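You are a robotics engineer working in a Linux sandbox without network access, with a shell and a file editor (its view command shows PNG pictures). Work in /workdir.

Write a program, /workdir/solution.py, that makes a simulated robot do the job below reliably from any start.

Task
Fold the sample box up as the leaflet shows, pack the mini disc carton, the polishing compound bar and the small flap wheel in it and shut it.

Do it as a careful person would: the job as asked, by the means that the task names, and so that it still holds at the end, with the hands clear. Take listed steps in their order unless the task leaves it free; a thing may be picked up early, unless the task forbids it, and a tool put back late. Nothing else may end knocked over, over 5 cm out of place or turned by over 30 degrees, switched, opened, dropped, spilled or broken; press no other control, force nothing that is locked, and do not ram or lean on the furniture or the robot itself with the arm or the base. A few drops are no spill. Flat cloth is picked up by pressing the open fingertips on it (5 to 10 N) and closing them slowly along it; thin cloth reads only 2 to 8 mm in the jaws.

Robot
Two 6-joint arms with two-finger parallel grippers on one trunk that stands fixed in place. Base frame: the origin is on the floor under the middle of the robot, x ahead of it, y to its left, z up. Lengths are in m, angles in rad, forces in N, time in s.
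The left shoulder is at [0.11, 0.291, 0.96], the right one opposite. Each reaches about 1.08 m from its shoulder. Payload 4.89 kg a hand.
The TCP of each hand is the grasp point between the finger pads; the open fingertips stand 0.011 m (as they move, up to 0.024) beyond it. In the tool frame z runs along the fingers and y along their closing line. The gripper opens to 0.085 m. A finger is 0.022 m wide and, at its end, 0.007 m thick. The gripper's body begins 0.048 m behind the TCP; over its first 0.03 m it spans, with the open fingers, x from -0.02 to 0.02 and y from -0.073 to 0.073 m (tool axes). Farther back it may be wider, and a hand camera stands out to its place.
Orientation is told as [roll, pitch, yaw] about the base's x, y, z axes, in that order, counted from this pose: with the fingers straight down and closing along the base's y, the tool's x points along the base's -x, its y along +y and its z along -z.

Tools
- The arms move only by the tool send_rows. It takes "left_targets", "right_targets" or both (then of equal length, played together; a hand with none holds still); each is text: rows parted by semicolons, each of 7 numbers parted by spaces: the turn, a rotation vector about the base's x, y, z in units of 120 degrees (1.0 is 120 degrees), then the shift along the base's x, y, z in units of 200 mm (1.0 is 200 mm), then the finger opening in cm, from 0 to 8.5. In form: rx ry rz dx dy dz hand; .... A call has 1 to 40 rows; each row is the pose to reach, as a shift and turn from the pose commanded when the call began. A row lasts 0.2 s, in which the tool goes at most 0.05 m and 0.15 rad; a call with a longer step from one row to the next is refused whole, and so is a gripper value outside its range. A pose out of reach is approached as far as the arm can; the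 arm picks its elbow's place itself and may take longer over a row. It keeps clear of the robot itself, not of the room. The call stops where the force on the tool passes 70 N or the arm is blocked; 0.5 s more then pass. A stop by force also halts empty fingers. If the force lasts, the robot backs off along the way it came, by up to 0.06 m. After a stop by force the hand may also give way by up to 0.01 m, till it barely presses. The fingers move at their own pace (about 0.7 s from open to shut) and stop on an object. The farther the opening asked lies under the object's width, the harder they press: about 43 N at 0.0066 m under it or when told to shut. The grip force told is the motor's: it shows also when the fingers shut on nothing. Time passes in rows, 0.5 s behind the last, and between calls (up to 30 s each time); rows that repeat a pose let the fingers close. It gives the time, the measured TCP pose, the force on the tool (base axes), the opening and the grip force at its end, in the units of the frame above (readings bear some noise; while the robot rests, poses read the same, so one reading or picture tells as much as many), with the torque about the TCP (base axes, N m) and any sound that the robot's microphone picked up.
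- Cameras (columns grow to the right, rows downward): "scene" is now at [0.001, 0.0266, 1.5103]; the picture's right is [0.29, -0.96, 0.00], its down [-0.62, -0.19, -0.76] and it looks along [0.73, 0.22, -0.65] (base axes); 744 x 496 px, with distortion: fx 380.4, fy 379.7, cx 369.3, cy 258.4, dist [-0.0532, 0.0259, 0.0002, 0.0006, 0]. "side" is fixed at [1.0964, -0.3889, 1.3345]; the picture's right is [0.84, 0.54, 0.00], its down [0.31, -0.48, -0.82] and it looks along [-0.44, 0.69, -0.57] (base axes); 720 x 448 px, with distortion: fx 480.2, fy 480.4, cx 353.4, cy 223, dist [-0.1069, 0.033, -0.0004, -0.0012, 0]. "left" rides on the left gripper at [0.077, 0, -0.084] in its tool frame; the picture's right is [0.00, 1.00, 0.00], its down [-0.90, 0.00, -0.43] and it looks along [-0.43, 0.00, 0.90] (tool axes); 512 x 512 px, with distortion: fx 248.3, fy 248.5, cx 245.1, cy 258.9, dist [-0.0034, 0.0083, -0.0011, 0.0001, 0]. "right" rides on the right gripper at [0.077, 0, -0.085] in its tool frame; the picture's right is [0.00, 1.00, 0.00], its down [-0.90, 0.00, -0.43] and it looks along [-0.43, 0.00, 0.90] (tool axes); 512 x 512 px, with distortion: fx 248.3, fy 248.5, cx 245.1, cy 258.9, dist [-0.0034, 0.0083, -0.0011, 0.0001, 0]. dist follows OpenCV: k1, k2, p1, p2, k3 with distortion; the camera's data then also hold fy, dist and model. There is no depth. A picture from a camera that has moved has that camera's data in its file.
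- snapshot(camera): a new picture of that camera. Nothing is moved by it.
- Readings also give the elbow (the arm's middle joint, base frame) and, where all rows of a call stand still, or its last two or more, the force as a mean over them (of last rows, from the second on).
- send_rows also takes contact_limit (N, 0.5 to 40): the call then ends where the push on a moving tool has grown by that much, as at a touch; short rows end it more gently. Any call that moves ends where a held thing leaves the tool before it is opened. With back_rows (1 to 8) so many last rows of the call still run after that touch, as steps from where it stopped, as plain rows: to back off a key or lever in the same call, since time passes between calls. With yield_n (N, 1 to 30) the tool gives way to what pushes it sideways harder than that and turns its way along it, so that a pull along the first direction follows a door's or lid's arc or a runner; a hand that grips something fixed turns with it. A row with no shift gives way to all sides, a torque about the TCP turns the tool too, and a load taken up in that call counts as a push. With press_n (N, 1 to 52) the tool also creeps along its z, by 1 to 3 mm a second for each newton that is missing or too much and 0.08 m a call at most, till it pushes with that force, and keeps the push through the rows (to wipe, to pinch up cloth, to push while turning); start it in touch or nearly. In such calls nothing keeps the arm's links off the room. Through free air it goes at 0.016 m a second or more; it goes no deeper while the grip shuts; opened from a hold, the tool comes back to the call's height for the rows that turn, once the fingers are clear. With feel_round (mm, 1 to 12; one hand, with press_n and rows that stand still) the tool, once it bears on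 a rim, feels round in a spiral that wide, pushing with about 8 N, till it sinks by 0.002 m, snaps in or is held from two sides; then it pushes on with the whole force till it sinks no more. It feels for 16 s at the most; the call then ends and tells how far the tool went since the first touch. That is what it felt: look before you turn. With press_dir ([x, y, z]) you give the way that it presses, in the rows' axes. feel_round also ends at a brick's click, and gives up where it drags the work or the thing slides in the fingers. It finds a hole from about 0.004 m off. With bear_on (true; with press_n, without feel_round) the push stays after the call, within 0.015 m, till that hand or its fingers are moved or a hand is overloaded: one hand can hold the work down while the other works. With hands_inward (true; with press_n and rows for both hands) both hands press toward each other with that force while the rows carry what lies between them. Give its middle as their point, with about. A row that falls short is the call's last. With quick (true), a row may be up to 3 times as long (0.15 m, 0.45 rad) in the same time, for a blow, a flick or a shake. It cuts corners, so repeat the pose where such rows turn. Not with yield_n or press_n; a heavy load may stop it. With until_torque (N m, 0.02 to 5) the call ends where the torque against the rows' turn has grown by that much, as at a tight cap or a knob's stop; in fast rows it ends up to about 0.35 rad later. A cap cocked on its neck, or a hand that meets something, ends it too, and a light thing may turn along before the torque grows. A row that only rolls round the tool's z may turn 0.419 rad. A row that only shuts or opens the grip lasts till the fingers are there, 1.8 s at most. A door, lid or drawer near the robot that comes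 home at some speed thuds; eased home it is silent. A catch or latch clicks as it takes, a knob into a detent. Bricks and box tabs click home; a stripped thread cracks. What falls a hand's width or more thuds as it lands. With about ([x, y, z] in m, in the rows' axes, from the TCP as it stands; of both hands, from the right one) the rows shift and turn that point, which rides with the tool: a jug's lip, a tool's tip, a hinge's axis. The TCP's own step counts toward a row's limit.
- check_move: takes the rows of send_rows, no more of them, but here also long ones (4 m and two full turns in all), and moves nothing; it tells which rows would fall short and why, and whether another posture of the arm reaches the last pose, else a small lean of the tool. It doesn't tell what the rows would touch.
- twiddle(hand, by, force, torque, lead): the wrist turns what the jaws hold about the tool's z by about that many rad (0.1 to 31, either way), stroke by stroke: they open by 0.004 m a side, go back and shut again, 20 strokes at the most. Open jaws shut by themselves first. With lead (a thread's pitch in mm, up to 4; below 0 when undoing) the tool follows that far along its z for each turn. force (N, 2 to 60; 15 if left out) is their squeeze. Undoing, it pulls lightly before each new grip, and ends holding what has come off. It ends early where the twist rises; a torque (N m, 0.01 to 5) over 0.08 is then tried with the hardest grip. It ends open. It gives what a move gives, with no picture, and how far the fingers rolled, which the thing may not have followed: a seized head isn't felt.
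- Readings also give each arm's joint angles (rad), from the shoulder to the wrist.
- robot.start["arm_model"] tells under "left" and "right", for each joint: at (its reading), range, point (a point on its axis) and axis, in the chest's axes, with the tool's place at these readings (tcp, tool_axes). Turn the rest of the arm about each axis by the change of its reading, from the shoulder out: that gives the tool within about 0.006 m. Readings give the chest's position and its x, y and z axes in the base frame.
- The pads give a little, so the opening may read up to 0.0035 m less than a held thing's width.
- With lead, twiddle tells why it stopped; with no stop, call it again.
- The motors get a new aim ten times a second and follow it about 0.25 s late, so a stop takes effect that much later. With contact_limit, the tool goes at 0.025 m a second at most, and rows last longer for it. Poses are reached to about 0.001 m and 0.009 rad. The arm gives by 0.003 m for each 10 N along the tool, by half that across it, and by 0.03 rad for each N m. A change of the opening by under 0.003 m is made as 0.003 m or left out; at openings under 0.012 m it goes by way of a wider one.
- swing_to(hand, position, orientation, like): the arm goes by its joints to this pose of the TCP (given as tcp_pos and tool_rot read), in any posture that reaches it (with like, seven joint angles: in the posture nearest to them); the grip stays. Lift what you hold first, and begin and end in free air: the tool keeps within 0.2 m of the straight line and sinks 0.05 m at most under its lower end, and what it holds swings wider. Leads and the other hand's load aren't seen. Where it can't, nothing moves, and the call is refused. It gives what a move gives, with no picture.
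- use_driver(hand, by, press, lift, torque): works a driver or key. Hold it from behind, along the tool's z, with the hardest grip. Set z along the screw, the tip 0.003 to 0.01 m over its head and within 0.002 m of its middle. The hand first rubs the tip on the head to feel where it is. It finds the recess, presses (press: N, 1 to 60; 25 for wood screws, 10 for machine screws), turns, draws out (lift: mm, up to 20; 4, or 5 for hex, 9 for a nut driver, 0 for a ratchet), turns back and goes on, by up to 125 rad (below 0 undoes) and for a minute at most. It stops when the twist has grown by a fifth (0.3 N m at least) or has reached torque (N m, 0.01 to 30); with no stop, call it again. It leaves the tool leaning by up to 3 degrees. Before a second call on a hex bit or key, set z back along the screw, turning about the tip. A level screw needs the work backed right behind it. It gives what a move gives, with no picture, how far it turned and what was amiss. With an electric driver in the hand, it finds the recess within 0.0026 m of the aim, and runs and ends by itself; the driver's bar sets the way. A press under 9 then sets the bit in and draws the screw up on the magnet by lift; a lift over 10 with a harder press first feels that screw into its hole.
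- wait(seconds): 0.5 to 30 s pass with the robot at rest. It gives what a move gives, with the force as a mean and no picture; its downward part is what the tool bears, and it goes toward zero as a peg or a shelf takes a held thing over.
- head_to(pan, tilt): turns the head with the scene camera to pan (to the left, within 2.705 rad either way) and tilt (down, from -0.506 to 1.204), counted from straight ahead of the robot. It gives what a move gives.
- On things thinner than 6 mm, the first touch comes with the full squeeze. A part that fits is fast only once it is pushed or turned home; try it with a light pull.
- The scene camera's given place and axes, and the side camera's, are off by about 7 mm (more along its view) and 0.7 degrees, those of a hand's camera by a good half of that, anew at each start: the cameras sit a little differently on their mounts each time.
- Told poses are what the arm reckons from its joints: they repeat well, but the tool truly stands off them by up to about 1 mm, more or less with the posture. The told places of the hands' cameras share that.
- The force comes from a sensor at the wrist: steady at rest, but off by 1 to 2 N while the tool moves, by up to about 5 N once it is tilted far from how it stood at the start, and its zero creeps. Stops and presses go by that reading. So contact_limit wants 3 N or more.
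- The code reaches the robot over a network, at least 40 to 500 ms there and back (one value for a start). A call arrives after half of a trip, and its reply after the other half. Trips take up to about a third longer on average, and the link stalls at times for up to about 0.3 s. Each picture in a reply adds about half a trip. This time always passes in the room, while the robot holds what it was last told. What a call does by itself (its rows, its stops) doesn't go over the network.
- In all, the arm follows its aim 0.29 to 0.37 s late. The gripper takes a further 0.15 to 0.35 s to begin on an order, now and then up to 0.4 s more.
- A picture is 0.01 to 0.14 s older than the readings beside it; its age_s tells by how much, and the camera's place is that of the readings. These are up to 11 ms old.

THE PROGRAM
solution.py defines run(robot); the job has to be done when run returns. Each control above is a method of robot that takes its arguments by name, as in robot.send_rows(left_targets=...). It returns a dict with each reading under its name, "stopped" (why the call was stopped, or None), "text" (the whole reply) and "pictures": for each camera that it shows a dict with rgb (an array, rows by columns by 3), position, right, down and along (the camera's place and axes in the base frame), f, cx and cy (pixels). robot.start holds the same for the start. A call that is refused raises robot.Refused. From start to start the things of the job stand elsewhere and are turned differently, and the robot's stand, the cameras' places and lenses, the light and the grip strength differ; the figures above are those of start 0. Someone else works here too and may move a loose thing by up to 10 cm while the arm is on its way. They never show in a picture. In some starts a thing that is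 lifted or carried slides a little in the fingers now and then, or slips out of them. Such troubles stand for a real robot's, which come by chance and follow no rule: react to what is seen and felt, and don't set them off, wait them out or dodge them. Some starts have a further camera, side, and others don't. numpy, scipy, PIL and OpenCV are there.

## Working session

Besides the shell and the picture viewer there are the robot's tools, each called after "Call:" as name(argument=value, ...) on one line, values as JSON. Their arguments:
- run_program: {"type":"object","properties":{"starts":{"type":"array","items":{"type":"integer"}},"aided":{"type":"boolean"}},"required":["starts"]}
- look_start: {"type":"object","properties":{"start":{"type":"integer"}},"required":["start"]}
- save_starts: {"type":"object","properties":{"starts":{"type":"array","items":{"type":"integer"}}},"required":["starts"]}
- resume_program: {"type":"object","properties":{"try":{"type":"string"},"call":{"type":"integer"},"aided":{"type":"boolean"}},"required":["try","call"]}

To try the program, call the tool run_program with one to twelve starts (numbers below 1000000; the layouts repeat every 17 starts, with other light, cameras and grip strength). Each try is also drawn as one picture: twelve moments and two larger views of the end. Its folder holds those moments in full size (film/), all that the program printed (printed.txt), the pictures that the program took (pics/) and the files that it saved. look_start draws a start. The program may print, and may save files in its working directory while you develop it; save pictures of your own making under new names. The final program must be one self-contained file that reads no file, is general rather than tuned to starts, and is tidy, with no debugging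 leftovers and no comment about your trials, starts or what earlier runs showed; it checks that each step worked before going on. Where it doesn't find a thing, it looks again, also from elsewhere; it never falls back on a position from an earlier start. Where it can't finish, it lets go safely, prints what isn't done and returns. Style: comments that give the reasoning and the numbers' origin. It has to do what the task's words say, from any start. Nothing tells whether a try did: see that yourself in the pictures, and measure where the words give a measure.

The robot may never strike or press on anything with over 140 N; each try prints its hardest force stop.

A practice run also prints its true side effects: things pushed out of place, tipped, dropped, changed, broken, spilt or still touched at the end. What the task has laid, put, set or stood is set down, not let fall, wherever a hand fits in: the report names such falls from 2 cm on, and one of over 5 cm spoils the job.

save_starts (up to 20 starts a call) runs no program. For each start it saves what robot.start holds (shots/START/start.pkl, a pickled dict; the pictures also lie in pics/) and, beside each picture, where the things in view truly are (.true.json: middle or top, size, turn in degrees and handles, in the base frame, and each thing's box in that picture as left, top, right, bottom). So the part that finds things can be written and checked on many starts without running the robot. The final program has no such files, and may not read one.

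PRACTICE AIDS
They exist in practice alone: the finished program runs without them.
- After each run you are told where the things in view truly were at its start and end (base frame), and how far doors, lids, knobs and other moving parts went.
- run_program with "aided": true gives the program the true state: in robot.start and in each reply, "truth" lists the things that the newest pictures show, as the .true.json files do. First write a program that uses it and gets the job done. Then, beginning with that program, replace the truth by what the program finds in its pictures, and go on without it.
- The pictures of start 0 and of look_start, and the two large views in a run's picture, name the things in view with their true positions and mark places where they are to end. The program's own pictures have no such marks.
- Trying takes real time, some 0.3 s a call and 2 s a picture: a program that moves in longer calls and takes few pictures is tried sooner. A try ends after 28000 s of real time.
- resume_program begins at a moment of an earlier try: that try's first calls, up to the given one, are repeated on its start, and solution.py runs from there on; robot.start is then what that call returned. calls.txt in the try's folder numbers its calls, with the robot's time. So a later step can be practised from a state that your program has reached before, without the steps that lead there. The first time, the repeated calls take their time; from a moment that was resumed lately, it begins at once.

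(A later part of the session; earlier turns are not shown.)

Call:
run_program(starts=[418,425,432,435,442,449,452,459,466,469,486,413], aided=true)

```text
start 418: the program ran to its end; ended at 940 s after 459 calls; force stops 0; side effects: none; picture: runs/083_start418/film.png
truly, at the start (base frame, m): sample box middle [0.725, 0.404, 0.741], turned 65.0 degrees; mini disc carton middle [0.892, 0.201, 0.75], turned -40.0 degrees; sample box inside top [0.723, 0.404, 0.743], turned 65.0 degrees; polishing compound bar middle [0.863, 0.104, 0.75], turned -27.0 degrees; small flap wheel middle [0.972, 0.11, 0.75], turned -68.0 degrees; sample box left lid wing middle [0.478, 0.399, 0.741], turned to 0.0 degrees (shut 90.0, open 0.0); sample box lid middle [0.525, 0.495, 0.741], turned to -0.0 degrees (shut 90.0, open 0.0); sample box left back ear middle [0.574, 0.344, 0.741], turned to 0.0 degrees (shut 90.0, open 0.0); sample box lid flap middle [0.432, 0.537, 0.741], turned to 0.0 degrees (shut 90.0, open 0.0); sample box back wall middle [0.622, 0.45, 0.741], turned to -0.0 degrees (shut 90.0, open 0.0); sample box right lid wing middle [0.566, 0.593, 0.741], turned to 0.0 degrees (shut 90.0, open 0.0); sample box left side middle [0.676, 0.297, 0.741], turned to 0.0 degrees (shut 90.0, open 0.0); sample box right back ear middle [0.672, 0.556, 0.741], turned to 0.0 degrees (shut 90.0, open 0.0); sample box right side middle [0.773, 0.51, 0.741], turned to 0.0 degrees (shut 90.0, open 0.0); sample box left front ear middle [0.778, 0.25, 0.741], turned to -0.0 degrees (shut 90.0, open 0.0); sample box front wall middle [0.827, 0.357, 0.741], turned to -0.0 degrees (shut 90.0, open 0.0)
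truly, at the end (base frame, m): sample box middle [0.607, 0.376, 0.741], turned 46.0 degrees; mini disc carton middle [0.643, 0.386, 0.753], turned 46.0 degrees; sample box inside top [0.605, 0.377, 0.743], turned 46.0 degrees; polishing compound bar middle [0.573, 0.409, 0.753], turned 45.0 degrees; small flap wheel middle [0.595, 0.339, 0.753], turned -8.0 degrees; sample box right back ear middle [0.591, 0.48, 0.767], turned to 89.5 degrees (shut 90.0, open 0.0); sample box back wall middle [0.544, 0.437, 0.767], turned to 87.7 degrees (shut 90.0, open 0.0)
truly, parts that move: sample box left lid wing turns from 90 (shut) to 0 (open) degrees: 0 at the start, -0.3 to 162.2 on the way, 96.4 at the end; sample box lid turns from 90 (shut) to 0 (open) degrees: -0 at the start, -0.7 to 94.6 on the way, 94.6 at the end; sample box left back ear turns from 90 (shut) to 0 (open) degrees: 0 at the start, -52.1 to 152.8 on the way, 89.5 at the end; sample box lid flap turns from 90 (shut) to 0 (open) degrees: 0 at the start, 0 to 111.4 on the way, 85.2 at the end; sample box back wall turns from 90 (shut) to 0 (open) degrees: -0 at the start, -0.2 to 90.5 on the way, 87.7 at the end; sample box right lid wing turns from 90 (shut) to 0 (open) degrees: 0 at the start, 0 to 166.4 on the way, 99 at the end; sample box left side turns from 90 (shut) to 0 (open) degrees: 0 at the start, -3.4 to 152.8 on the way, 90.6 at the end; sample box right back ear turns from 90 (shut) to 0 (open) degrees: 0 at the start, -58.4 to 148 on the way, 89.5 at the end
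The box is folded, packed and shut.

start 425: the program ran to its end; ended at 950 s after 407 calls; force stops 0; side effects: none; picture: runs/083_start425/film.png
truly, at the start (base frame, m): sample box middle [0.756, 0.353, 0.741], turned 46.0 degrees; mini disc carton middle [1.027, 0.248, 0.75], turned 160.0 degrees; sample box inside top [0.755, 0.354, 0.743], turned 46.0 degrees; polishing compound bar middle [0.945, 0.038, 0.75], turned -157.0 degrees; small flap wheel middle [0.872, 0.114, 0.75], turned -63.0 degrees; sample box left lid wing middle [0.522, 0.432, 0.741], turned to 0.0 degrees (shut 90.0, open 0.0); sample box lid middle [0.599, 0.506, 0.741], turned to 0.0 degrees (shut 90.0, open 0.0); sample box left back ear middle [0.594, 0.347, 0.741], turned to 0.0 degrees (shut 90.0, open 0.0); sample box lid flap middle [0.525, 0.577, 0.741], turned to 0.0 degrees (shut 90.0, open 0.0); sample box back wall middle [0.675, 0.431, 0.741], turned to -0.0 degrees (shut 90.0, open 0.0); sample box right lid wing middle [0.671, 0.585, 0.741], turned to 0.0 degrees (shut 90.0, open 0.0); sample box left side middle [0.674, 0.269, 0.741], turned to 0.0 degrees (shut 90.0, open 0.0); sample box right back ear middle [0.757, 0.515, 0.741], turned to 0.0 degrees (shut 90.0, open 0.0); sample box left front ear middle [0.755, 0.191, 0.741], turned to -0.0 degrees (shut 90.0, open 0.0); sample box right side middle [0.837, 0.437, 0.741], turned to 0.0 degrees (shut 90.0, open 0.0)
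truly, at the end (base frame, m): sample box middle [0.608, 0.341, 0.741], turned 46.0 degrees; mini disc carton middle [0.646, 0.352, 0.753], turned -133.0 degrees; sample box inside top [0.607, 0.342, 0.743], turned 46.0 degrees; polishing compound bar middle [0.575, 0.374, 0.753], turned -134.0 degrees; small flap wheel middle [0.599, 0.305, 0.753], turned -48.0 degrees
truly, parts that move: sample box left lid wing turns from 90 (shut) to 0 (open) degrees: 0 at the start, 0 to 163.6 on the way, 97.3 at the end; sample box lid turns from 90 (shut) to 0 (open) degrees: 0 at the start, -0.9 to 94.6 on the way, 94.6 at the end; sample box left back ear turns from 90 (shut) to 0 (open) degrees: 0 at the start, -57.1 to 150 on the way, 89.5 at the end; sample box lid flap turns from 90 (shut) to 0 (open) degrees: 0 at the start, 0 to 112 on the way, 85.1 at the end; sample box back wall turns from 90 (shut) to 0 (open) degrees: -0 at the start, -0.1 to 90.5 on the way, 87.7 at the end; sample box right lid wing turns from 90 (shut) to 0 (open) degrees: 0 at the start, 0 to 167 on the way, 99.5 at the end; sample box left side turns from 90 (shut) to 0 (open) degrees: 0 at the start, -0.5 to 154.3 on the way, 89.8 at the end; sample box right back ear turns from 90 (shut) to 0 (open) degrees: 0 at the start, -39.2 to 148.3 on the way, 89.5 at the end
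The box is folded, packed and shut.

start 432: the program ran to its end; ended at 888 s after 406 calls; force stops 0; side effects: none; picture: runs/083_start432/film.png
truly, at the start (base frame, m): sample box middle [0.761, 0.32, 0.741], turned 43.0 degrees; mini disc carton middle [0.898, 0.062, 0.75], turned 56.0 degrees; sample box inside top [0.76, 0.321, 0.743], turned 43.0 degrees; polishing compound bar middle [1.03, 0.147, 0.75], turned -46.0 degrees; small flap wheel middle [1.005, -0.03, 0.75], turned 125.0 degrees; sample box lid middle [0.612, 0.481, 0.741], turned to 0.0 degrees (shut 90.0, open 0.0); sample box left lid wing middle [0.532, 0.41, 0.741], turned to 0.0 degrees (shut 90.0, open 0.0); sample box lid flap middle [0.542, 0.556, 0.741], turned to 0.0 degrees (shut 90.0, open 0.0); sample box back wall middle [0.685, 0.402, 0.741], turned to -0.0 degrees (shut 90.0, open 0.0); sample box left back ear middle [0.6, 0.322, 0.741], turned to 0.0 degrees (shut 90.0, open 0.0); sample box right lid wing middle [0.688, 0.556, 0.741], turned to 0.0 degrees (shut 90.0, open 0.0); sample box right back ear middle [0.771, 0.482, 0.741], turned to 0.0 degrees (shut 90.0, open 0.0); sample box left side middle [0.676, 0.24, 0.741], turned to 0.0 degrees (shut 90.0, open 0.0); sample box right side middle [0.847, 0.4, 0.741], turned to 0.0 degrees (shut 90.0, open 0.0); sample box left front ear middle [0.752, 0.158, 0.741], turned to -0.0 degrees (shut 90.0, open 0.0)
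truly, at the end (base frame, m): sample box middle [0.608, 0.336, 0.741], turned 46.0 degrees; mini disc carton middle [0.647, 0.348, 0.753], turned 46.0 degrees; sample box inside top [0.607, 0.337, 0.743], turned 46.0 degrees; polishing compound bar middle [0.573, 0.37, 0.753], turned 45.0 degrees; small flap wheel middle [0.599, 0.301, 0.753], turned -174.0 degrees
truly, parts that move: sample box lid turns from 90 (shut) to 0 (open) degrees: 0 at the start, -0.8 to 94.6 on the way, 94.6 at the end; sample box left lid wing turns from 90 (shut) to 0 (open) degrees: 0 at the start, 0 to 162.6 on the way, 96.7 at the end; sample box lid flap turns from 90 (shut) to 0 (open) degrees: 0 at the start, 0 to 111.5 on the way, 85.2 at the end; sample box back wall turns from 90 (shut) to 0 (open) degrees: -0 at the start, -0.1 to 90.5 on the way, 87.7 at the end; sample box left back ear turns from 90 (shut) to 0 (open) degrees: 0 at the start, -59.2 to 151.9 on the way, 89.5 at the end; sample box right lid wing turns from 90 (shut) to 0 (open) degrees: 0 at the start, 0 to 167.2 on the way, 99.5 at the end; sample box right back ear turns from 90 (shut) to 0 (open) degrees: 0 at the start, -54.5 to 146.5 on the way, 89.5 at the end; sample box left side turns from 90 (shut) to 0 (open) degrees: 0 at the start, -1.7 to 154.9 on the way, 90.8 at the end
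The box is folded, packed and shut.

start 435: the program ran to its end; ended at 921 s after 433 calls; force stops 0; side effects: none; picture: runs/083_start435/film.png
truly, at the start (base frame, m): sample box middle [0.725, 0.404, 0.741], turned 65.0 degrees; mini disc carton middle [0.892, 0.201, 0.75], turned -40.0 degrees; sample box inside top [0.723, 0.404, 0.743], turned 65.0 degrees; polishing compound bar middle [0.863, 0.104, 0.75], turned -27.0 degrees; small flap wheel middle [0.972, 0.11, 0.75], turned -68.0 degrees; sample box lid middle [0.525, 0.495, 0.741], turned to -0.0 degrees (shut 90.0, open 0.0); sample box left lid wing middle [0.478, 0.399, 0.741], turned to 0.0 degrees (shut 90.0, open 0.0); sample box back wall middle [0.622, 0.45, 0.741], turned to -0.0 degrees (shut 90.0, open 0.0); sample box left back ear middle [0.574, 0.344, 0.741], turned to 0.0 degrees (shut 90.0, open 0.0); sample box lid flap middle [0.432, 0.537, 0.741], turned to 0.0 degrees (shut 90.0, open 0.0); sample box right lid wing middle [0.566, 0.593, 0.741], turned to 0.0 degrees (shut 90.0, open 0.0); sample box right back ear middle [0.672, 0.556, 0.741], turned to 0.0 degrees (shut 90.0, open 0.0); sample box left side middle [0.676, 0.297, 0.741], turned to 0.0 degrees (shut 90.0, open 0.0); sample box right side middle [0.773, 0.51, 0.741], turned to 0.0 degrees (shut 90.0, open 0.0); sample box front wall middle [0.827, 0.357, 0.741], turned to -0.0 degrees (shut 90.0, open 0.0); sample box left front ear middle [0.778, 0.25, 0.741], turned to -0.0 degrees (shut 90.0, open 0.0)
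truly, at the end (base frame, m): sample box middle [0.613, 0.372, 0.741], turned 46.0 degrees; mini disc carton middle [0.65, 0.379, 0.753], turned 47.0 degrees; sample box inside top [0.612, 0.373, 0.743], turned 46.0 degrees; polishing compound bar middle [0.581, 0.405, 0.753], turned 46.0 degrees; small flap wheel middle [0.604, 0.334, 0.753], turned -7.0 degrees; sample box right back ear middle [0.596, 0.475, 0.767], turned to 89.5 degrees (shut 90.0, open 0.0); sample box back wall middle [0.55, 0.432, 0.767], turned to 87.7 degrees (shut 90.0, open 0.0)
truly, parts that move: sample box lid turns from 90 (shut) to 0 (open) degrees: -0 at the start, -0.8 to 94.3 on the way, 94.3 at the end; sample box left lid wing turns from 90 (shut) to 0 (open) degrees: 0 at the start, -1.2 to 158.3 on the way, 94 at the end; sample box back wall turns from 90 (shut) to 0 (open) degrees: -0 at the start, -0.2 to 90.5 on the way, 87.7 at the end; sample box left back ear turns from 90 (shut) to 0 (open) degrees: 0 at the start, -46.2 to 152.3 on the way, 89.5 at the end; sample box lid flap turns from 90 (shut) to 0 (open) degrees: 0 at the start, 0 to 114.2 on the way, 85.5 at the end; sample box right lid wing turns from 90 (shut) to 0 (open) degrees: 0 at the start, 0 to 167.3 on the way, 99.6 at the end; sample box right back ear turns from 90 (shut) to 0 (open) degrees: 0 at the start, -55 to 148 on the way, 89.5 at the end; sample box left side turns from 90 (shut) to 0 (open) degrees: 0 at the start, -2.3 to 151.2 on the way, 89.8 at the end
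The box is folded, packed and shut.

start 442: the program ran to its end; ended at 847 s after 394 calls; force stops 0; side effects: none; picture: runs/083_start442/film.png
truly, at the start (base frame, m): sample box middle [0.756, 0.353, 0.741], turned 46.0 degrees; mini disc carton middle [1.027, 0.248, 0.75], turned 160.0 degrees; sample box inside top [0.755, 0.354, 0.743], turned 46.0 degrees; polishing compound bar middle [0.945, 0.038, 0.75], turned -157.0 degrees; small flap wheel middle [0.872, 0.114, 0.75], turned -63.0 degrees; sample box left lid wing middle [0.522, 0.432, 0.741], turned to 0.0 degrees (shut 90.0, open 0.0); sample box lid middle [0.599, 0.506, 0.741], turned to 0.0 degrees (shut 90.0, open 0.0); sample box lid flap middle [0.525, 0.577, 0.741], turned to 0.0 degrees (shut 90.0, open 0.0); sample box left back ear middle [0.594, 0.347, 0.741], turned to 0.0 degrees (shut 90.0, open 0.0); sample box back wall middle [0.675, 0.431, 0.741], turned to -0.0 degrees (shut 90.0, open 0.0); sample box right lid wing middle [0.671, 0.585, 0.741], turned to 0.0 degrees (shut 90.0, open 0.0); sample box left front ear middle [0.755, 0.191, 0.741], turned to -0.0 degrees (shut 90.0, open 0.0); sample box right back ear middle [0.757, 0.515, 0.741], turned to 0.0 degrees (shut 90.0, open 0.0); sample box left side middle [0.674, 0.269, 0.741], turned to 0.0 degrees (shut 90.0, open 0.0)
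truly, at the end (base frame, m): sample box middle [0.61, 0.334, 0.741], turned 46.0 degrees; mini disc carton middle [0.646, 0.343, 0.753], turned -135.0 degrees; sample box inside top [0.608, 0.335, 0.743], turned 46.0 degrees; polishing compound bar middle [0.577, 0.366, 0.753], turned -133.0 degrees; small flap wheel middle [0.599, 0.297, 0.753], turned -47.0 degrees
truly, parts that move: sample box left lid wing turns from 90 (shut) to 0 (open) degrees: 0 at the start, 0 to 162 on the way, 96.3 at the end; sample box lid turns from 90 (shut) to 0 (open) degrees: 0 at the start, -1 to 94.3 on the way, 94.3 at the end; sample box lid flap turns from 90 (shut) to 0 (open) degrees: 0 at the start, 0 to 114.6 on the way, 85.4 at the end; sample box left back ear turns from 90 (shut) to 0 (open) degrees: 0 at the start, -53.3 to 151.5 on the way, 89.5 at the end; sample box back wall turns from 90 (shut) to 0 (open) degrees: -0 at the start, -0.1 to 90.5 on the way, 87.7 at the end; sample box right lid wing turns from 90 (shut) to 0 (open) degrees: 0 at the start, 0 to 165.7 on the way, 98.6 at the end; sample box left front ear turns from 90 (shut) to 0 (open) degrees: -0 at the start, -53.3 to 147.6 on the way, 89.6 at the end; sample box right back ear turns from 90 (shut) to 0 (open) degrees: 0 at the start, -56.2 to 148.6 on the way, 89.5 at the end
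The box is folded, packed and shut.

start 449: the program ran to its end; ended at 927 s after 390 calls; force stops 0; side effects: none; picture: runs/083_start449/film.png
truly, at the start (base frame, m): sample box middle [0.761, 0.32, 0.741], turned 43.0 degrees; mini disc carton middle [0.898, 0.062, 0.75], turned 56.0 degrees; sample box inside top [0.76, 0.321, 0.743], turned 43.0 degrees; polishing compound bar middle [1.03, 0.147, 0.75], turned -46.0 degrees; small flap wheel middle [1.005, -0.03, 0.75], turned 125.0 degrees; sample box lid middle [0.612, 0.481, 0.741], turned to 0.0 degrees (shut 90.0, open 0.0); sample box right lid wing middle [0.688, 0.556, 0.741], turned to 0.0 degrees (shut 90.0, open 0.0); sample box lid flap middle [0.542, 0.556, 0.741], turned to 0.0 degrees (shut 90.0, open 0.0); sample box back wall middle [0.685, 0.402, 0.741], turned to -0.0 degrees (shut 90.0, open 0.0); sample box left lid wing middle [0.532, 0.41, 0.741], turned to 0.0 degrees (shut 90.0, open 0.0); sample box right back ear middle [0.771, 0.482, 0.741], turned to 0.0 degrees (shut 90.0, open 0.0); sample box left back ear middle [0.6, 0.322, 0.741], turned to 0.0 degrees (shut 90.0, open 0.0); sample box right side middle [0.847, 0.4, 0.741], turned to 0.0 degrees (shut 90.0, open 0.0); sample box left side middle [0.676, 0.24, 0.741], turned to 0.0 degrees (shut 90.0, open 0.0); leaflet middle [1.009, 0.51, 0.873], turned -33.0 degrees; sample box front wall middle [0.838, 0.238, 0.741], turned to -0.0 degrees (shut 90.0, open 0.0)
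truly, at the end (base frame, m): sample box middle [0.609, 0.333, 0.741], turned 46.0 degrees; mini disc carton middle [0.645, 0.343, 0.753], turned 45.0 degrees; sample box inside top [0.608, 0.334, 0.743], turned 46.0 degrees; polishing compound bar middle [0.575, 0.365, 0.753], turned 45.0 degrees; small flap wheel middle [0.6, 0.296, 0.753], turned -174.0 degrees
truly, parts that move: sample box lid turns from 90 (shut) to 0 (open) degrees: 0 at the start, -0.8 to 94.3 on the way, 94.3 at the end; sample box right lid wing turns from 90 (shut) to 0 (open) degrees: 0 at the start, 0 to 170 on the way, 101.3 at the end; sample box lid flap turns from 90 (shut) to 0 (open) degrees: 0 at the start, 0 to 114.1 on the way, 85.4 at the end; sample box back wall turns from 90 (shut) to 0 (open) degrees: -0 at the start, -0.1 to 90.5 on the way, 87.7 at the end; sample box left lid wing turns from 90 (shut) to 0 (open) degrees: 0 at the start, 0 to 161.8 on the way, 96.2 at the end; sample box right back ear turns from 90 (shut) to 0 (open) degrees: 0 at the start, -53.6 to 148.1 on the way, 89.5 at the end; sample box left back ear turns from 90 (shut) to 0 (open) degrees: 0 at the start, -57.2 to 152.4 on the way, 89.5 at the end; sample box right side turns from 90 (shut) to 0 (open) degrees: 0 at the start, 0 to 153.3 on the way, 89.8 at the end
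The box is folded, packed and shut.

start 452: the program ran to its end; ended at 866 s after 391 calls; force stops 0; side effects: none; picture: runs/083_start452/film.png
truly, at the start (base frame, m): sample box middle [0.725, 0.404, 0.741], turned 65.0 degrees; mini disc carton middle [0.892, 0.201, 0.75], turned -40.0 degrees; sample box inside top [0.723, 0.404, 0.743], turned 65.0 degrees; polishing compound bar middle [0.863, 0.104, 0.75], turned -27.0 degrees; small flap wheel middle [0.972, 0.11, 0.75], turned -68.0 degrees; sample box lid middle [0.525, 0.495, 0.741], turned to -0.0 degrees (shut 90.0, open 0.0); sample box lid flap middle [0.432, 0.537, 0.741], turned to 0.0 degrees (shut 90.0, open 0.0); sample box left lid wing middle [0.478, 0.399, 0.741], turned to 0.0 degrees (shut 90.0, open 0.0); sample box right lid wing middle [0.566, 0.593, 0.741], turned to 0.0 degrees (shut 90.0, open 0.0); sample box back wall middle [0.622, 0.45, 0.741], turned to -0.0 degrees (shut 90.0, open 0.0); sample box left back ear middle [0.574, 0.344, 0.741], turned to 0.0 degrees (shut 90.0, open 0.0); sample box right back ear middle [0.672, 0.556, 0.741], turned to 0.0 degrees (shut 90.0, open 0.0); sample box left side middle [0.676, 0.297, 0.741], turned to 0.0 degrees (shut 90.0, open 0.0); sample box right side middle [0.773, 0.51, 0.741], turned to 0.0 degrees (shut 90.0, open 0.0); sample box front wall middle [0.827, 0.357, 0.741], turned to -0.0 degrees (shut 90.0, open 0.0)
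truly, at the end (base frame, m): sample box middle [0.61, 0.369, 0.741], turned 45.0 degrees; mini disc carton middle [0.647, 0.378, 0.753], turned 45.0 degrees; sample box inside top [0.609, 0.37, 0.743], turned 45.0 degrees; polishing compound bar middle [0.577, 0.402, 0.753], turned 46.0 degrees; small flap wheel middle [0.601, 0.332, 0.753], turned -7.0 degrees; sample box right back ear middle [0.595, 0.472, 0.767], turned to 89.5 degrees (shut 90.0, open 0.0); sample box back wall middle [0.548, 0.43, 0.767], turned to 87.7 degrees (shut 90.0, open 0.0)
truly, parts that move: sample box lid turns from 90 (shut) to 0 (open) degrees: -0 at the start, -0.8 to 94.6 on the way, 94.6 at the end; sample box lid flap turns from 90 (shut) to 0 (open) degrees: 0 at the start, 0 to 114 on the way, 85.2 at the end; sample box left lid wing turns from 90 (shut) to 0 (open) degrees: 0 at the start, -0.6 to 161.6 on the way, 96 at the end; sample box right lid wing turns from 90 (shut) to 0 (open) degrees: 0 at the start, 0 to 167.5 on the way, 99.7 at the end; sample box back wall turns from 90 (shut) to 0 (open) degrees: -0 at the start, -0.2 to 90.5 on the way, 87.7 at the end; sample box left back ear turns from 90 (shut) to 0 (open) degrees: 0 at the start, -49.7 to 150.2 on the way, 89.5 at the end; sample box right back ear turns from 90 (shut) to 0 (open) degrees: 0 at the start, -45.8 to 149.1 on the way, 89.5 at the end; sample box left side turns from 90 (shut) to 0 (open) degrees: 0 at the start, -2.6 to 152.2 on the way, 89.8 at the end
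The box is folded, packed and shut.

start 459: the program ran to its end; ended at 814 s after 390 calls; force stops 0; side effects: none; picture: runs/083_start459/film.png
truly, at the start (base frame, m): sample box middle [0.756, 0.353, 0.741], turned 46.0 degrees; mini disc carton middle [1.027, 0.248, 0.75], turned 160.0 degrees; sample box inside top [0.755, 0.354, 0.743], turned 46.0 degrees; polishing compound bar middle [0.945, 0.038, 0.75], turned -157.0 degrees; small flap wheel middle [0.872, 0.114, 0.75], turned -63.0 degrees; sample box left lid wing middle [0.522, 0.432, 0.741], turned to 0.0 degrees (shut 90.0, open 0.0); sample box lid middle [0.599, 0.506, 0.741], turned to 0.0 degrees (shut 90.0, open 0.0); sample box lid flap middle [0.525, 0.577, 0.741], turned to 0.0 degrees (shut 90.0, open 0.0); sample box left back ear middle [0.594, 0.347, 0.741], turned to 0.0 degrees (shut 90.0, open 0.0); sample box back wall middle [0.675, 0.431, 0.741], turned to -0.0 degrees (shut 90.0, open 0.0); sample box right lid wing middle [0.671, 0.585, 0.741], turned to 0.0 degrees (shut 90.0, open 0.0); sample box right back ear middle [0.757, 0.515, 0.741], turned to 0.0 degrees (shut 90.0, open 0.0); sample box left side middle [0.674, 0.269, 0.741], turned to 0.0 degrees (shut 90.0, open 0.0); sample box left front ear middle [0.755, 0.191, 0.741], turned to -0.0 degrees (shut 90.0, open 0.0); sample box right side middle [0.837, 0.437, 0.741], turned to 0.0 degrees (shut 90.0, open 0.0)
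truly, at the end (base frame, m): sample box middle [0.609, 0.338, 0.741], turned 46.0 degrees; mini disc carton middle [0.646, 0.349, 0.753], turned -134.0 degrees; sample box inside top [0.608, 0.339, 0.743], turned 46.0 degrees; polishing compound bar middle [0.576, 0.372, 0.753], turned -134.0 degrees; small flap wheel middle [0.602, 0.303, 0.753], turned -49.0 degrees
truly, parts that move: sample box left lid wing turns from 90 (shut) to 0 (open) degrees: 0 at the start, 0 to 157.8 on the way, 93.7 at the end; sample box lid turns from 90 (shut) to 0 (open) degrees: 0 at the start, -1 to 94.6 on the way, 94.6 at the end; sample box lid flap turns from 90 (shut) to 0 (open) degrees: 0 at the start, 0 to 112 on the way, 85.1 at the end; sample box left back ear turns from 90 (shut) to 0 (open) degrees: 0 at the start, -56.7 to 150.6 on the way, 89.5 at the end; sample box back wall turns from 90 (shut) to 0 (open) degrees: -0 at the start, -0.3 to 90.5 on the way, 87.7 at the end; sample box right lid wing turns from 90 (shut) to 0 (open) degrees: 0 at the start, 0 to 167.3 on the way, 99.5 at the end; sample box right back ear turns from 90 (shut) to 0 (open) degrees: 0 at the start, -45.4 to 148 on the way, 89.5 at the end; sample box left side turns from 90 (shut) to 0 (open) degrees: 0 at the start, -1.3 to 154.2 on the way, 90.2 at the end
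The box is folded, packed and shut.

start 466: the program ran to its end; ended at 1019 s after 443 calls; force stops 0; side effects: none; picture: runs/083_start466/film.png
truly, at the start (base frame, m): sample box middle [0.761, 0.32, 0.741], turned 43.0 degrees; mini disc carton middle [0.898, 0.062, 0.75], turned 56.0 degrees; sample box inside top [0.76, 0.321, 0.743], turned 43.0 degrees; polishing compound bar middle [1.03, 0.147, 0.75], turned -46.0 degrees; small flap wheel middle [1.005, -0.03, 0.75], turned 125.0 degrees; sample box left lid wing middle [0.532, 0.41, 0.741], turned to 0.0 degrees (shut 90.0, open 0.0); sample box left back ear middle [0.6, 0.322, 0.741], turned to 0.0 degrees (shut 90.0, open 0.0); sample box lid middle [0.612, 0.481, 0.741], turned to 0.0 degrees (shut 90.0, open 0.0); sample box lid flap middle [0.542, 0.556, 0.741], turned to 0.0 degrees (shut 90.0, open 0.0); sample box back wall middle [0.685, 0.402, 0.741], turned to -0.0 degrees (shut 90.0, open 0.0); sample box left side middle [0.676, 0.24, 0.741], turned to 0.0 degrees (shut 90.0, open 0.0); sample box right lid wing middle [0.688, 0.556, 0.741], turned to 0.0 degrees (shut 90.0, open 0.0); sample box right back ear middle [0.771, 0.482, 0.741], turned to 0.0 degrees (shut 90.0, open 0.0); sample box left front ear middle [0.752, 0.158, 0.741], turned to -0.0 degrees (shut 90.0, open 0.0)
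truly, at the end (base frame, m): sample box middle [0.609, 0.335, 0.741], turned 46.0 degrees; mini disc carton middle [0.648, 0.348, 0.753], turned 46.0 degrees; sample box inside top [0.607, 0.336, 0.743], turned 46.0 degrees; polishing compound bar middle [0.575, 0.372, 0.753], turned 46.0 degrees; small flap wheel middle [0.599, 0.302, 0.753], turned -174.0 degrees
truly, parts that move: sample box left lid wing turns from 90 (shut) to 0 (open) degrees: 0 at the start, 0 to 163.1 on the way, 97 at the end; sample box left back ear turns from 90 (shut) to 0 (open) degrees: 0 at the start, -56.3 to 151.2 on the way, 89.5 at the end; sample box lid turns from 90 (shut) to 0 (open) degrees: 0 at the start, -0.8 to 94.5 on the way, 94.5 at the end; sample box lid flap turns from 90 (shut) to 0 (open) degrees: 0 at the start, 0 to 110.6 on the way, 85.3 at the end; sample box back wall turns from 90 (shut) to 0 (open) degrees: -0 at the start, -0.2 to 90.5 on the way, 87.7 at the end; sample box left side turns from 90 (shut) to 0 (open) degrees: 0 at the start, -3.1 to 154 on the way, 89.9 at the end; sample box right lid wing turns from 90 (shut) to 0 (open) degrees: 0 at the start, 0 to 167.5 on the way, 99.7 at the end; sample box right back ear turns from 90 (shut) to 0 (open) degrees: 0 at the start, -40.3 to 147.1 on the way, 89.5 at the end
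The box is folded, packed and shut.

start 469: the program ran to its end; ended at 854 s after 391 calls; force stops 0; side effects: none; picture: runs/083_start469/film.png
truly, at the start (base frame, m): sample box middle [0.725, 0.404, 0.741], turned 65.0 degrees; mini disc carton middle [0.892, 0.201, 0.75], turned -40.0 degrees; sample box inside top [0.723, 0.404, 0.743], turned 65.0 degrees; polishing compound bar middle [0.863, 0.104, 0.75], turned -27.0 degrees; small flap wheel middle [0.972, 0.11, 0.75], turned -68.0 degrees; sample box back wall middle [0.622, 0.45, 0.741], turned to -0.0 degrees (shut 90.0, open 0.0); sample box lid middle [0.525, 0.495, 0.741], turned to -0.0 degrees (shut 90.0, open 0.0); sample box left back ear middle [0.574, 0.344, 0.741], turned to 0.0 degrees (shut 90.0, open 0.0); sample box right back ear middle [0.672, 0.556, 0.741], turned to 0.0 degrees (shut 90.0, open 0.0); sample box left lid wing middle [0.478, 0.399, 0.741], turned to 0.0 degrees (shut 90.0, open 0.0); sample box right lid wing middle [0.566, 0.593, 0.741], turned to 0.0 degrees (shut 90.0, open 0.0); sample box left side middle [0.676, 0.297, 0.741], turned to 0.0 degrees (shut 90.0, open 0.0); sample box right side middle [0.773, 0.51, 0.741], turned to 0.0 degrees (shut 90.0, open 0.0); sample box lid flap middle [0.432, 0.537, 0.741], turned to 0.0 degrees (shut 90.0, open 0.0); sample box front wall middle [0.827, 0.357, 0.741], turned to -0.0 degrees (shut 90.0, open 0.0); sample box left front ear middle [0.778, 0.25, 0.741], turned to -0.0 degrees (shut 90.0, open 0.0)
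truly, at the end (base frame, m): sample box middle [0.613, 0.368, 0.741], turned 46.0 degrees; mini disc carton middle [0.65, 0.377, 0.753], turned 46.0 degrees; sample box inside top [0.611, 0.37, 0.743], turned 46.0 degrees; polishing compound bar middle [0.579, 0.401, 0.753], turned 46.0 degrees; small flap wheel middle [0.603, 0.331, 0.753], turned -7.0 degrees; sample box right back ear middle [0.597, 0.472, 0.767], turned to 89.5 degrees (shut 90.0, open 0.0); sample box back wall middle [0.55, 0.43, 0.767], turned to 87.7 degrees (shut 90.0, open 0.0)
truly, parts that move: sample box back wall turns from 90 (shut) to 0 (open) degrees: -0 at the start, -0.2 to 90.5 on the way, 87.7 at the end; sample box lid turns from 90 (shut) to 0 (open) degrees: -0 at the start, -0.7 to 94.4 on the way, 94.4 at the end; sample box left back ear turns from 90 (shut) to 0 (open) degrees: 0 at the start, -55.4 to 151.5 on the way, 89.5 at the end; sample box right back ear turns from 90 (shut) to 0 (open) degrees: 0 at the start, -45.1 to 148.1 on the way, 89.5 at the end; sample box left lid wing turns from 90 (shut) to 0 (open) degrees: 0 at the start, -1.8 to 160.9 on the way, 95.6 at the end; sample box right lid wing turns from 90 (shut) to 0 (open) degrees: 0 at the start, 0 to 167.5 on the way, 99.7 at the end; sample box left side turns from 90 (shut) to 0 (open) degrees: 0 at the start, -2.5 to 153.8 on the way, 89.9 at the end; sample box right side turns from 90 (shut) to 0 (open) degrees: 0 at the start, 0 to 151.1 on the way, 89.8 at the end
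The box is folded, packed and shut.

start 486: the program ran to its end; ended at 1004 s after 401 calls; force stops 0; side effects: none; picture: runs/083_start486/film.png
truly, at the start (base frame, m): sample box middle [0.725, 0.404, 0.741], turned 65.0 degrees; mini disc carton middle [0.892, 0.201, 0.75], turned -40.0 degrees; sample box inside top [0.723, 0.404, 0.743], turned 65.0 degrees; polishing compound bar middle [0.863, 0.104, 0.75], turned -27.0 degrees; small flap wheel middle [0.972, 0.11, 0.75], turned -68.0 degrees; sample box right lid wing middle [0.566, 0.593, 0.741], turned to 0.0 degrees (shut 90.0, open 0.0); sample box lid middle [0.525, 0.495, 0.741], turned to -0.0 degrees (shut 90.0, open 0.0); sample box lid flap middle [0.432, 0.537, 0.741], turned to 0.0 degrees (shut 90.0, open 0.0); sample box right back ear middle [0.672, 0.556, 0.741], turned to 0.0 degrees (shut 90.0, open 0.0); sample box back wall middle [0.622, 0.45, 0.741], turned to -0.0 degrees (shut 90.0, open 0.0); sample box left lid wing middle [0.478, 0.399, 0.741], turned to 0.0 degrees (shut 90.0, open 0.0); sample box left back ear middle [0.574, 0.344, 0.741], turned to 0.0 degrees (shut 90.0, open 0.0); sample box right side middle [0.773, 0.51, 0.741], turned to 0.0 degrees (shut 90.0, open 0.0); sample box left side middle [0.676, 0.297, 0.741], turned to 0.0 degrees (shut 90.0, open 0.0); sample box left front ear middle [0.778, 0.25, 0.741], turned to -0.0 degrees (shut 90.0, open 0.0)
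truly, at the end (base frame, m): sample box middle [0.613, 0.371, 0.741], turned 46.0 degrees; mini disc carton middle [0.649, 0.382, 0.753], turned 47.0 degrees; sample box inside top [0.612, 0.372, 0.743], turned 46.0 degrees; polishing compound bar middle [0.578, 0.404, 0.753], turned 45.0 degrees; small flap wheel middle [0.603, 0.335, 0.753], turned -7.0 degrees; sample box right back ear middle [0.597, 0.474, 0.767], turned to 89.5 degrees (shut 90.0, open 0.0); sample box back wall middle [0.55, 0.432, 0.767], turned to 87.7 degrees (shut 90.0, open 0.0)
truly, parts that move: sample box right lid wing turns from 90 (shut) to 0 (open) degrees: 0 at the start, 0 to 166.4 on the way, 99.2 at the end; sample box lid turns from 90 (shut) to 0 (open) degrees: -0 at the start, -0.8 to 94.6 on the way, 94.6 at the end; sample box lid flap turns from 90 (shut) to 0 (open) degrees: 0 at the start, 0 to 112.2 on the way, 85.2 at the end; sample box right back ear turns from 90 (shut) to 0 (open) degrees: 0 at the start, -58.9 to 146.9 on the way, 89.5 at the end; sample box back wall turns from 90 (shut) to 0 (open) degrees: -0 at the start, -0.2 to 90.5 on the way, 87.7 at the end; sample box left lid wing turns from 90 (shut) to 0 (open) degrees: 0 at the start, -1 to 160.1 on the way, 95.2 at the end; sample box left back ear turns from 90 (shut) to 0 (open) degrees: 0 at the start, -50.7 to 151.2 on the way, 89.5 at the end; sample box right side turns from 90 (shut) to 0 (open) degrees: 0 at the start, 0 to 154.9 on the way, 89.9 at the end
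The box is folded, packed and shut.

start 413: the program ran to its end; ended at 973 s after 408 calls; force stops 0; side effects: none; picture: runs/083_start413/film.png
truly, at the start (base frame, m): sample box middle [0.817, -0.074, 0.741], turned 2.0 degrees; mini disc carton middle [0.985, -0.35, 0.75], turned -86.0 degrees; sample box inside top [0.817, -0.072, 0.743], turned 2.0 degrees; polishing compound bar middle [0.725, -0.437, 0.75], turned 174.0 degrees; small flap wheel middle [0.859, -0.43, 0.75], turned -11.0 degrees; sample box left back ear middle [0.697, 0.035, 0.741], turned to 0.0 degrees (shut 90.0, open 0.0); sample box left side middle [0.7, -0.077, 0.741], turned to 0.0 degrees (shut 90.0, open 0.0); sample box left lid wing middle [0.704, 0.146, 0.741], turned to 0.0 degrees (shut 90.0, open 0.0); sample box back wall middle [0.814, 0.039, 0.741], turned to -0.0 degrees (shut 90.0, open 0.0); sample box lid middle [0.811, 0.146, 0.741], turned to 0.0 degrees (shut 90.0, open 0.0); sample box left front ear middle [0.703, -0.189, 0.741], turned to -0.0 degrees (shut 90.0, open 0.0); sample box front wall middle [0.82, -0.186, 0.741], turned to -0.0 degrees (shut 90.0, open 0.0); sample box lid flap middle [0.808, 0.248, 0.741], turned to 0.0 degrees (shut 90.0, open 0.0); sample box right back ear middle [0.931, 0.041, 0.741], turned to 0.0 degrees (shut 90.0, open 0.0); sample box wall top middle [0.821, -0.215, 0.741], turned to -0.0 degrees (shut 90.0, open 0.0); sample box right side middle [0.934, -0.07, 0.741], turned to 0.0 degrees (shut 90.0, open 0.0)
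truly, at the end (base frame, m): sample box middle [0.72, 0.127, 0.741], turned 1.0 degrees; mini disc carton middle [0.755, 0.107, 0.753], turned -88.0 degrees; sample box inside top [0.72, 0.128, 0.743], turned 1.0 degrees; polishing compound bar middle [0.717, 0.174, 0.753], turned -179.0 degrees; small flap wheel middle [0.688, 0.107, 0.753], turned -13.0 degrees; sample box left back ear middle [0.656, 0.209, 0.767], turned to 89.6 degrees (shut 90.0, open 0.0); sample box back wall middle [0.718, 0.214, 0.767], turned to 87.6 degrees (shut 90.0, open 0.0); sample box left lid wing middle [0.635, 0.129, 0.771], turned to 96.1 degrees (shut 90.0, open 0.0); sample box left side middle [0.629, 0.125, 0.767], turned to 90.0 degrees (shut 90.0, open 0.0); sample box right back ear middle [0.782, 0.211, 0.767], turned to 89.5 degrees (shut 90.0, open 0.0); sample box lid middle [0.72, 0.134, 0.791], turned to 93.4 degrees (shut 90.0, open 0.0)
truly, parts that move: sample box left back ear turns from 90 (shut) to 0 (open) degrees: 0 at the start, -53.6 to 153.6 on the way, 89.6 at the end; sample box left side turns from 90 (shut) to 0 (open) degrees: 0 at the start, -1.8 to 153.2 on the way, 90 at the end; sample box left lid wing turns from 90 (shut) to 0 (open) degrees: 0 at the start, 0 to 161.7 on the way, 96.1 at the end; sample box back wall turns from 90 (shut) to 0 (open) degrees: -0 at the start, -0.2 to 90.5 on the way, 87.6 at the end; sample box lid turns from 90 (shut) to 0 (open) degrees: 0 at the start, -1.1 to 93.4 on the way, 93.4 at the end; sample box left front ear turns from 90 (shut) to 0 (open) degrees: -0 at the start, -53.6 to 148 on the way, 89.6 at the end; sample box front wall turns from 90 (shut) to 0 (open) degrees: -0 at the start, -0.2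 to 90.5 on the way, 89.4 at the end; sample box lid flap turns from 90 (shut) to 0 (open) degrees: 0 at the start, 0 to 118.2 on the way, 86.4 at the end
The box is folded, packed and shut.
```

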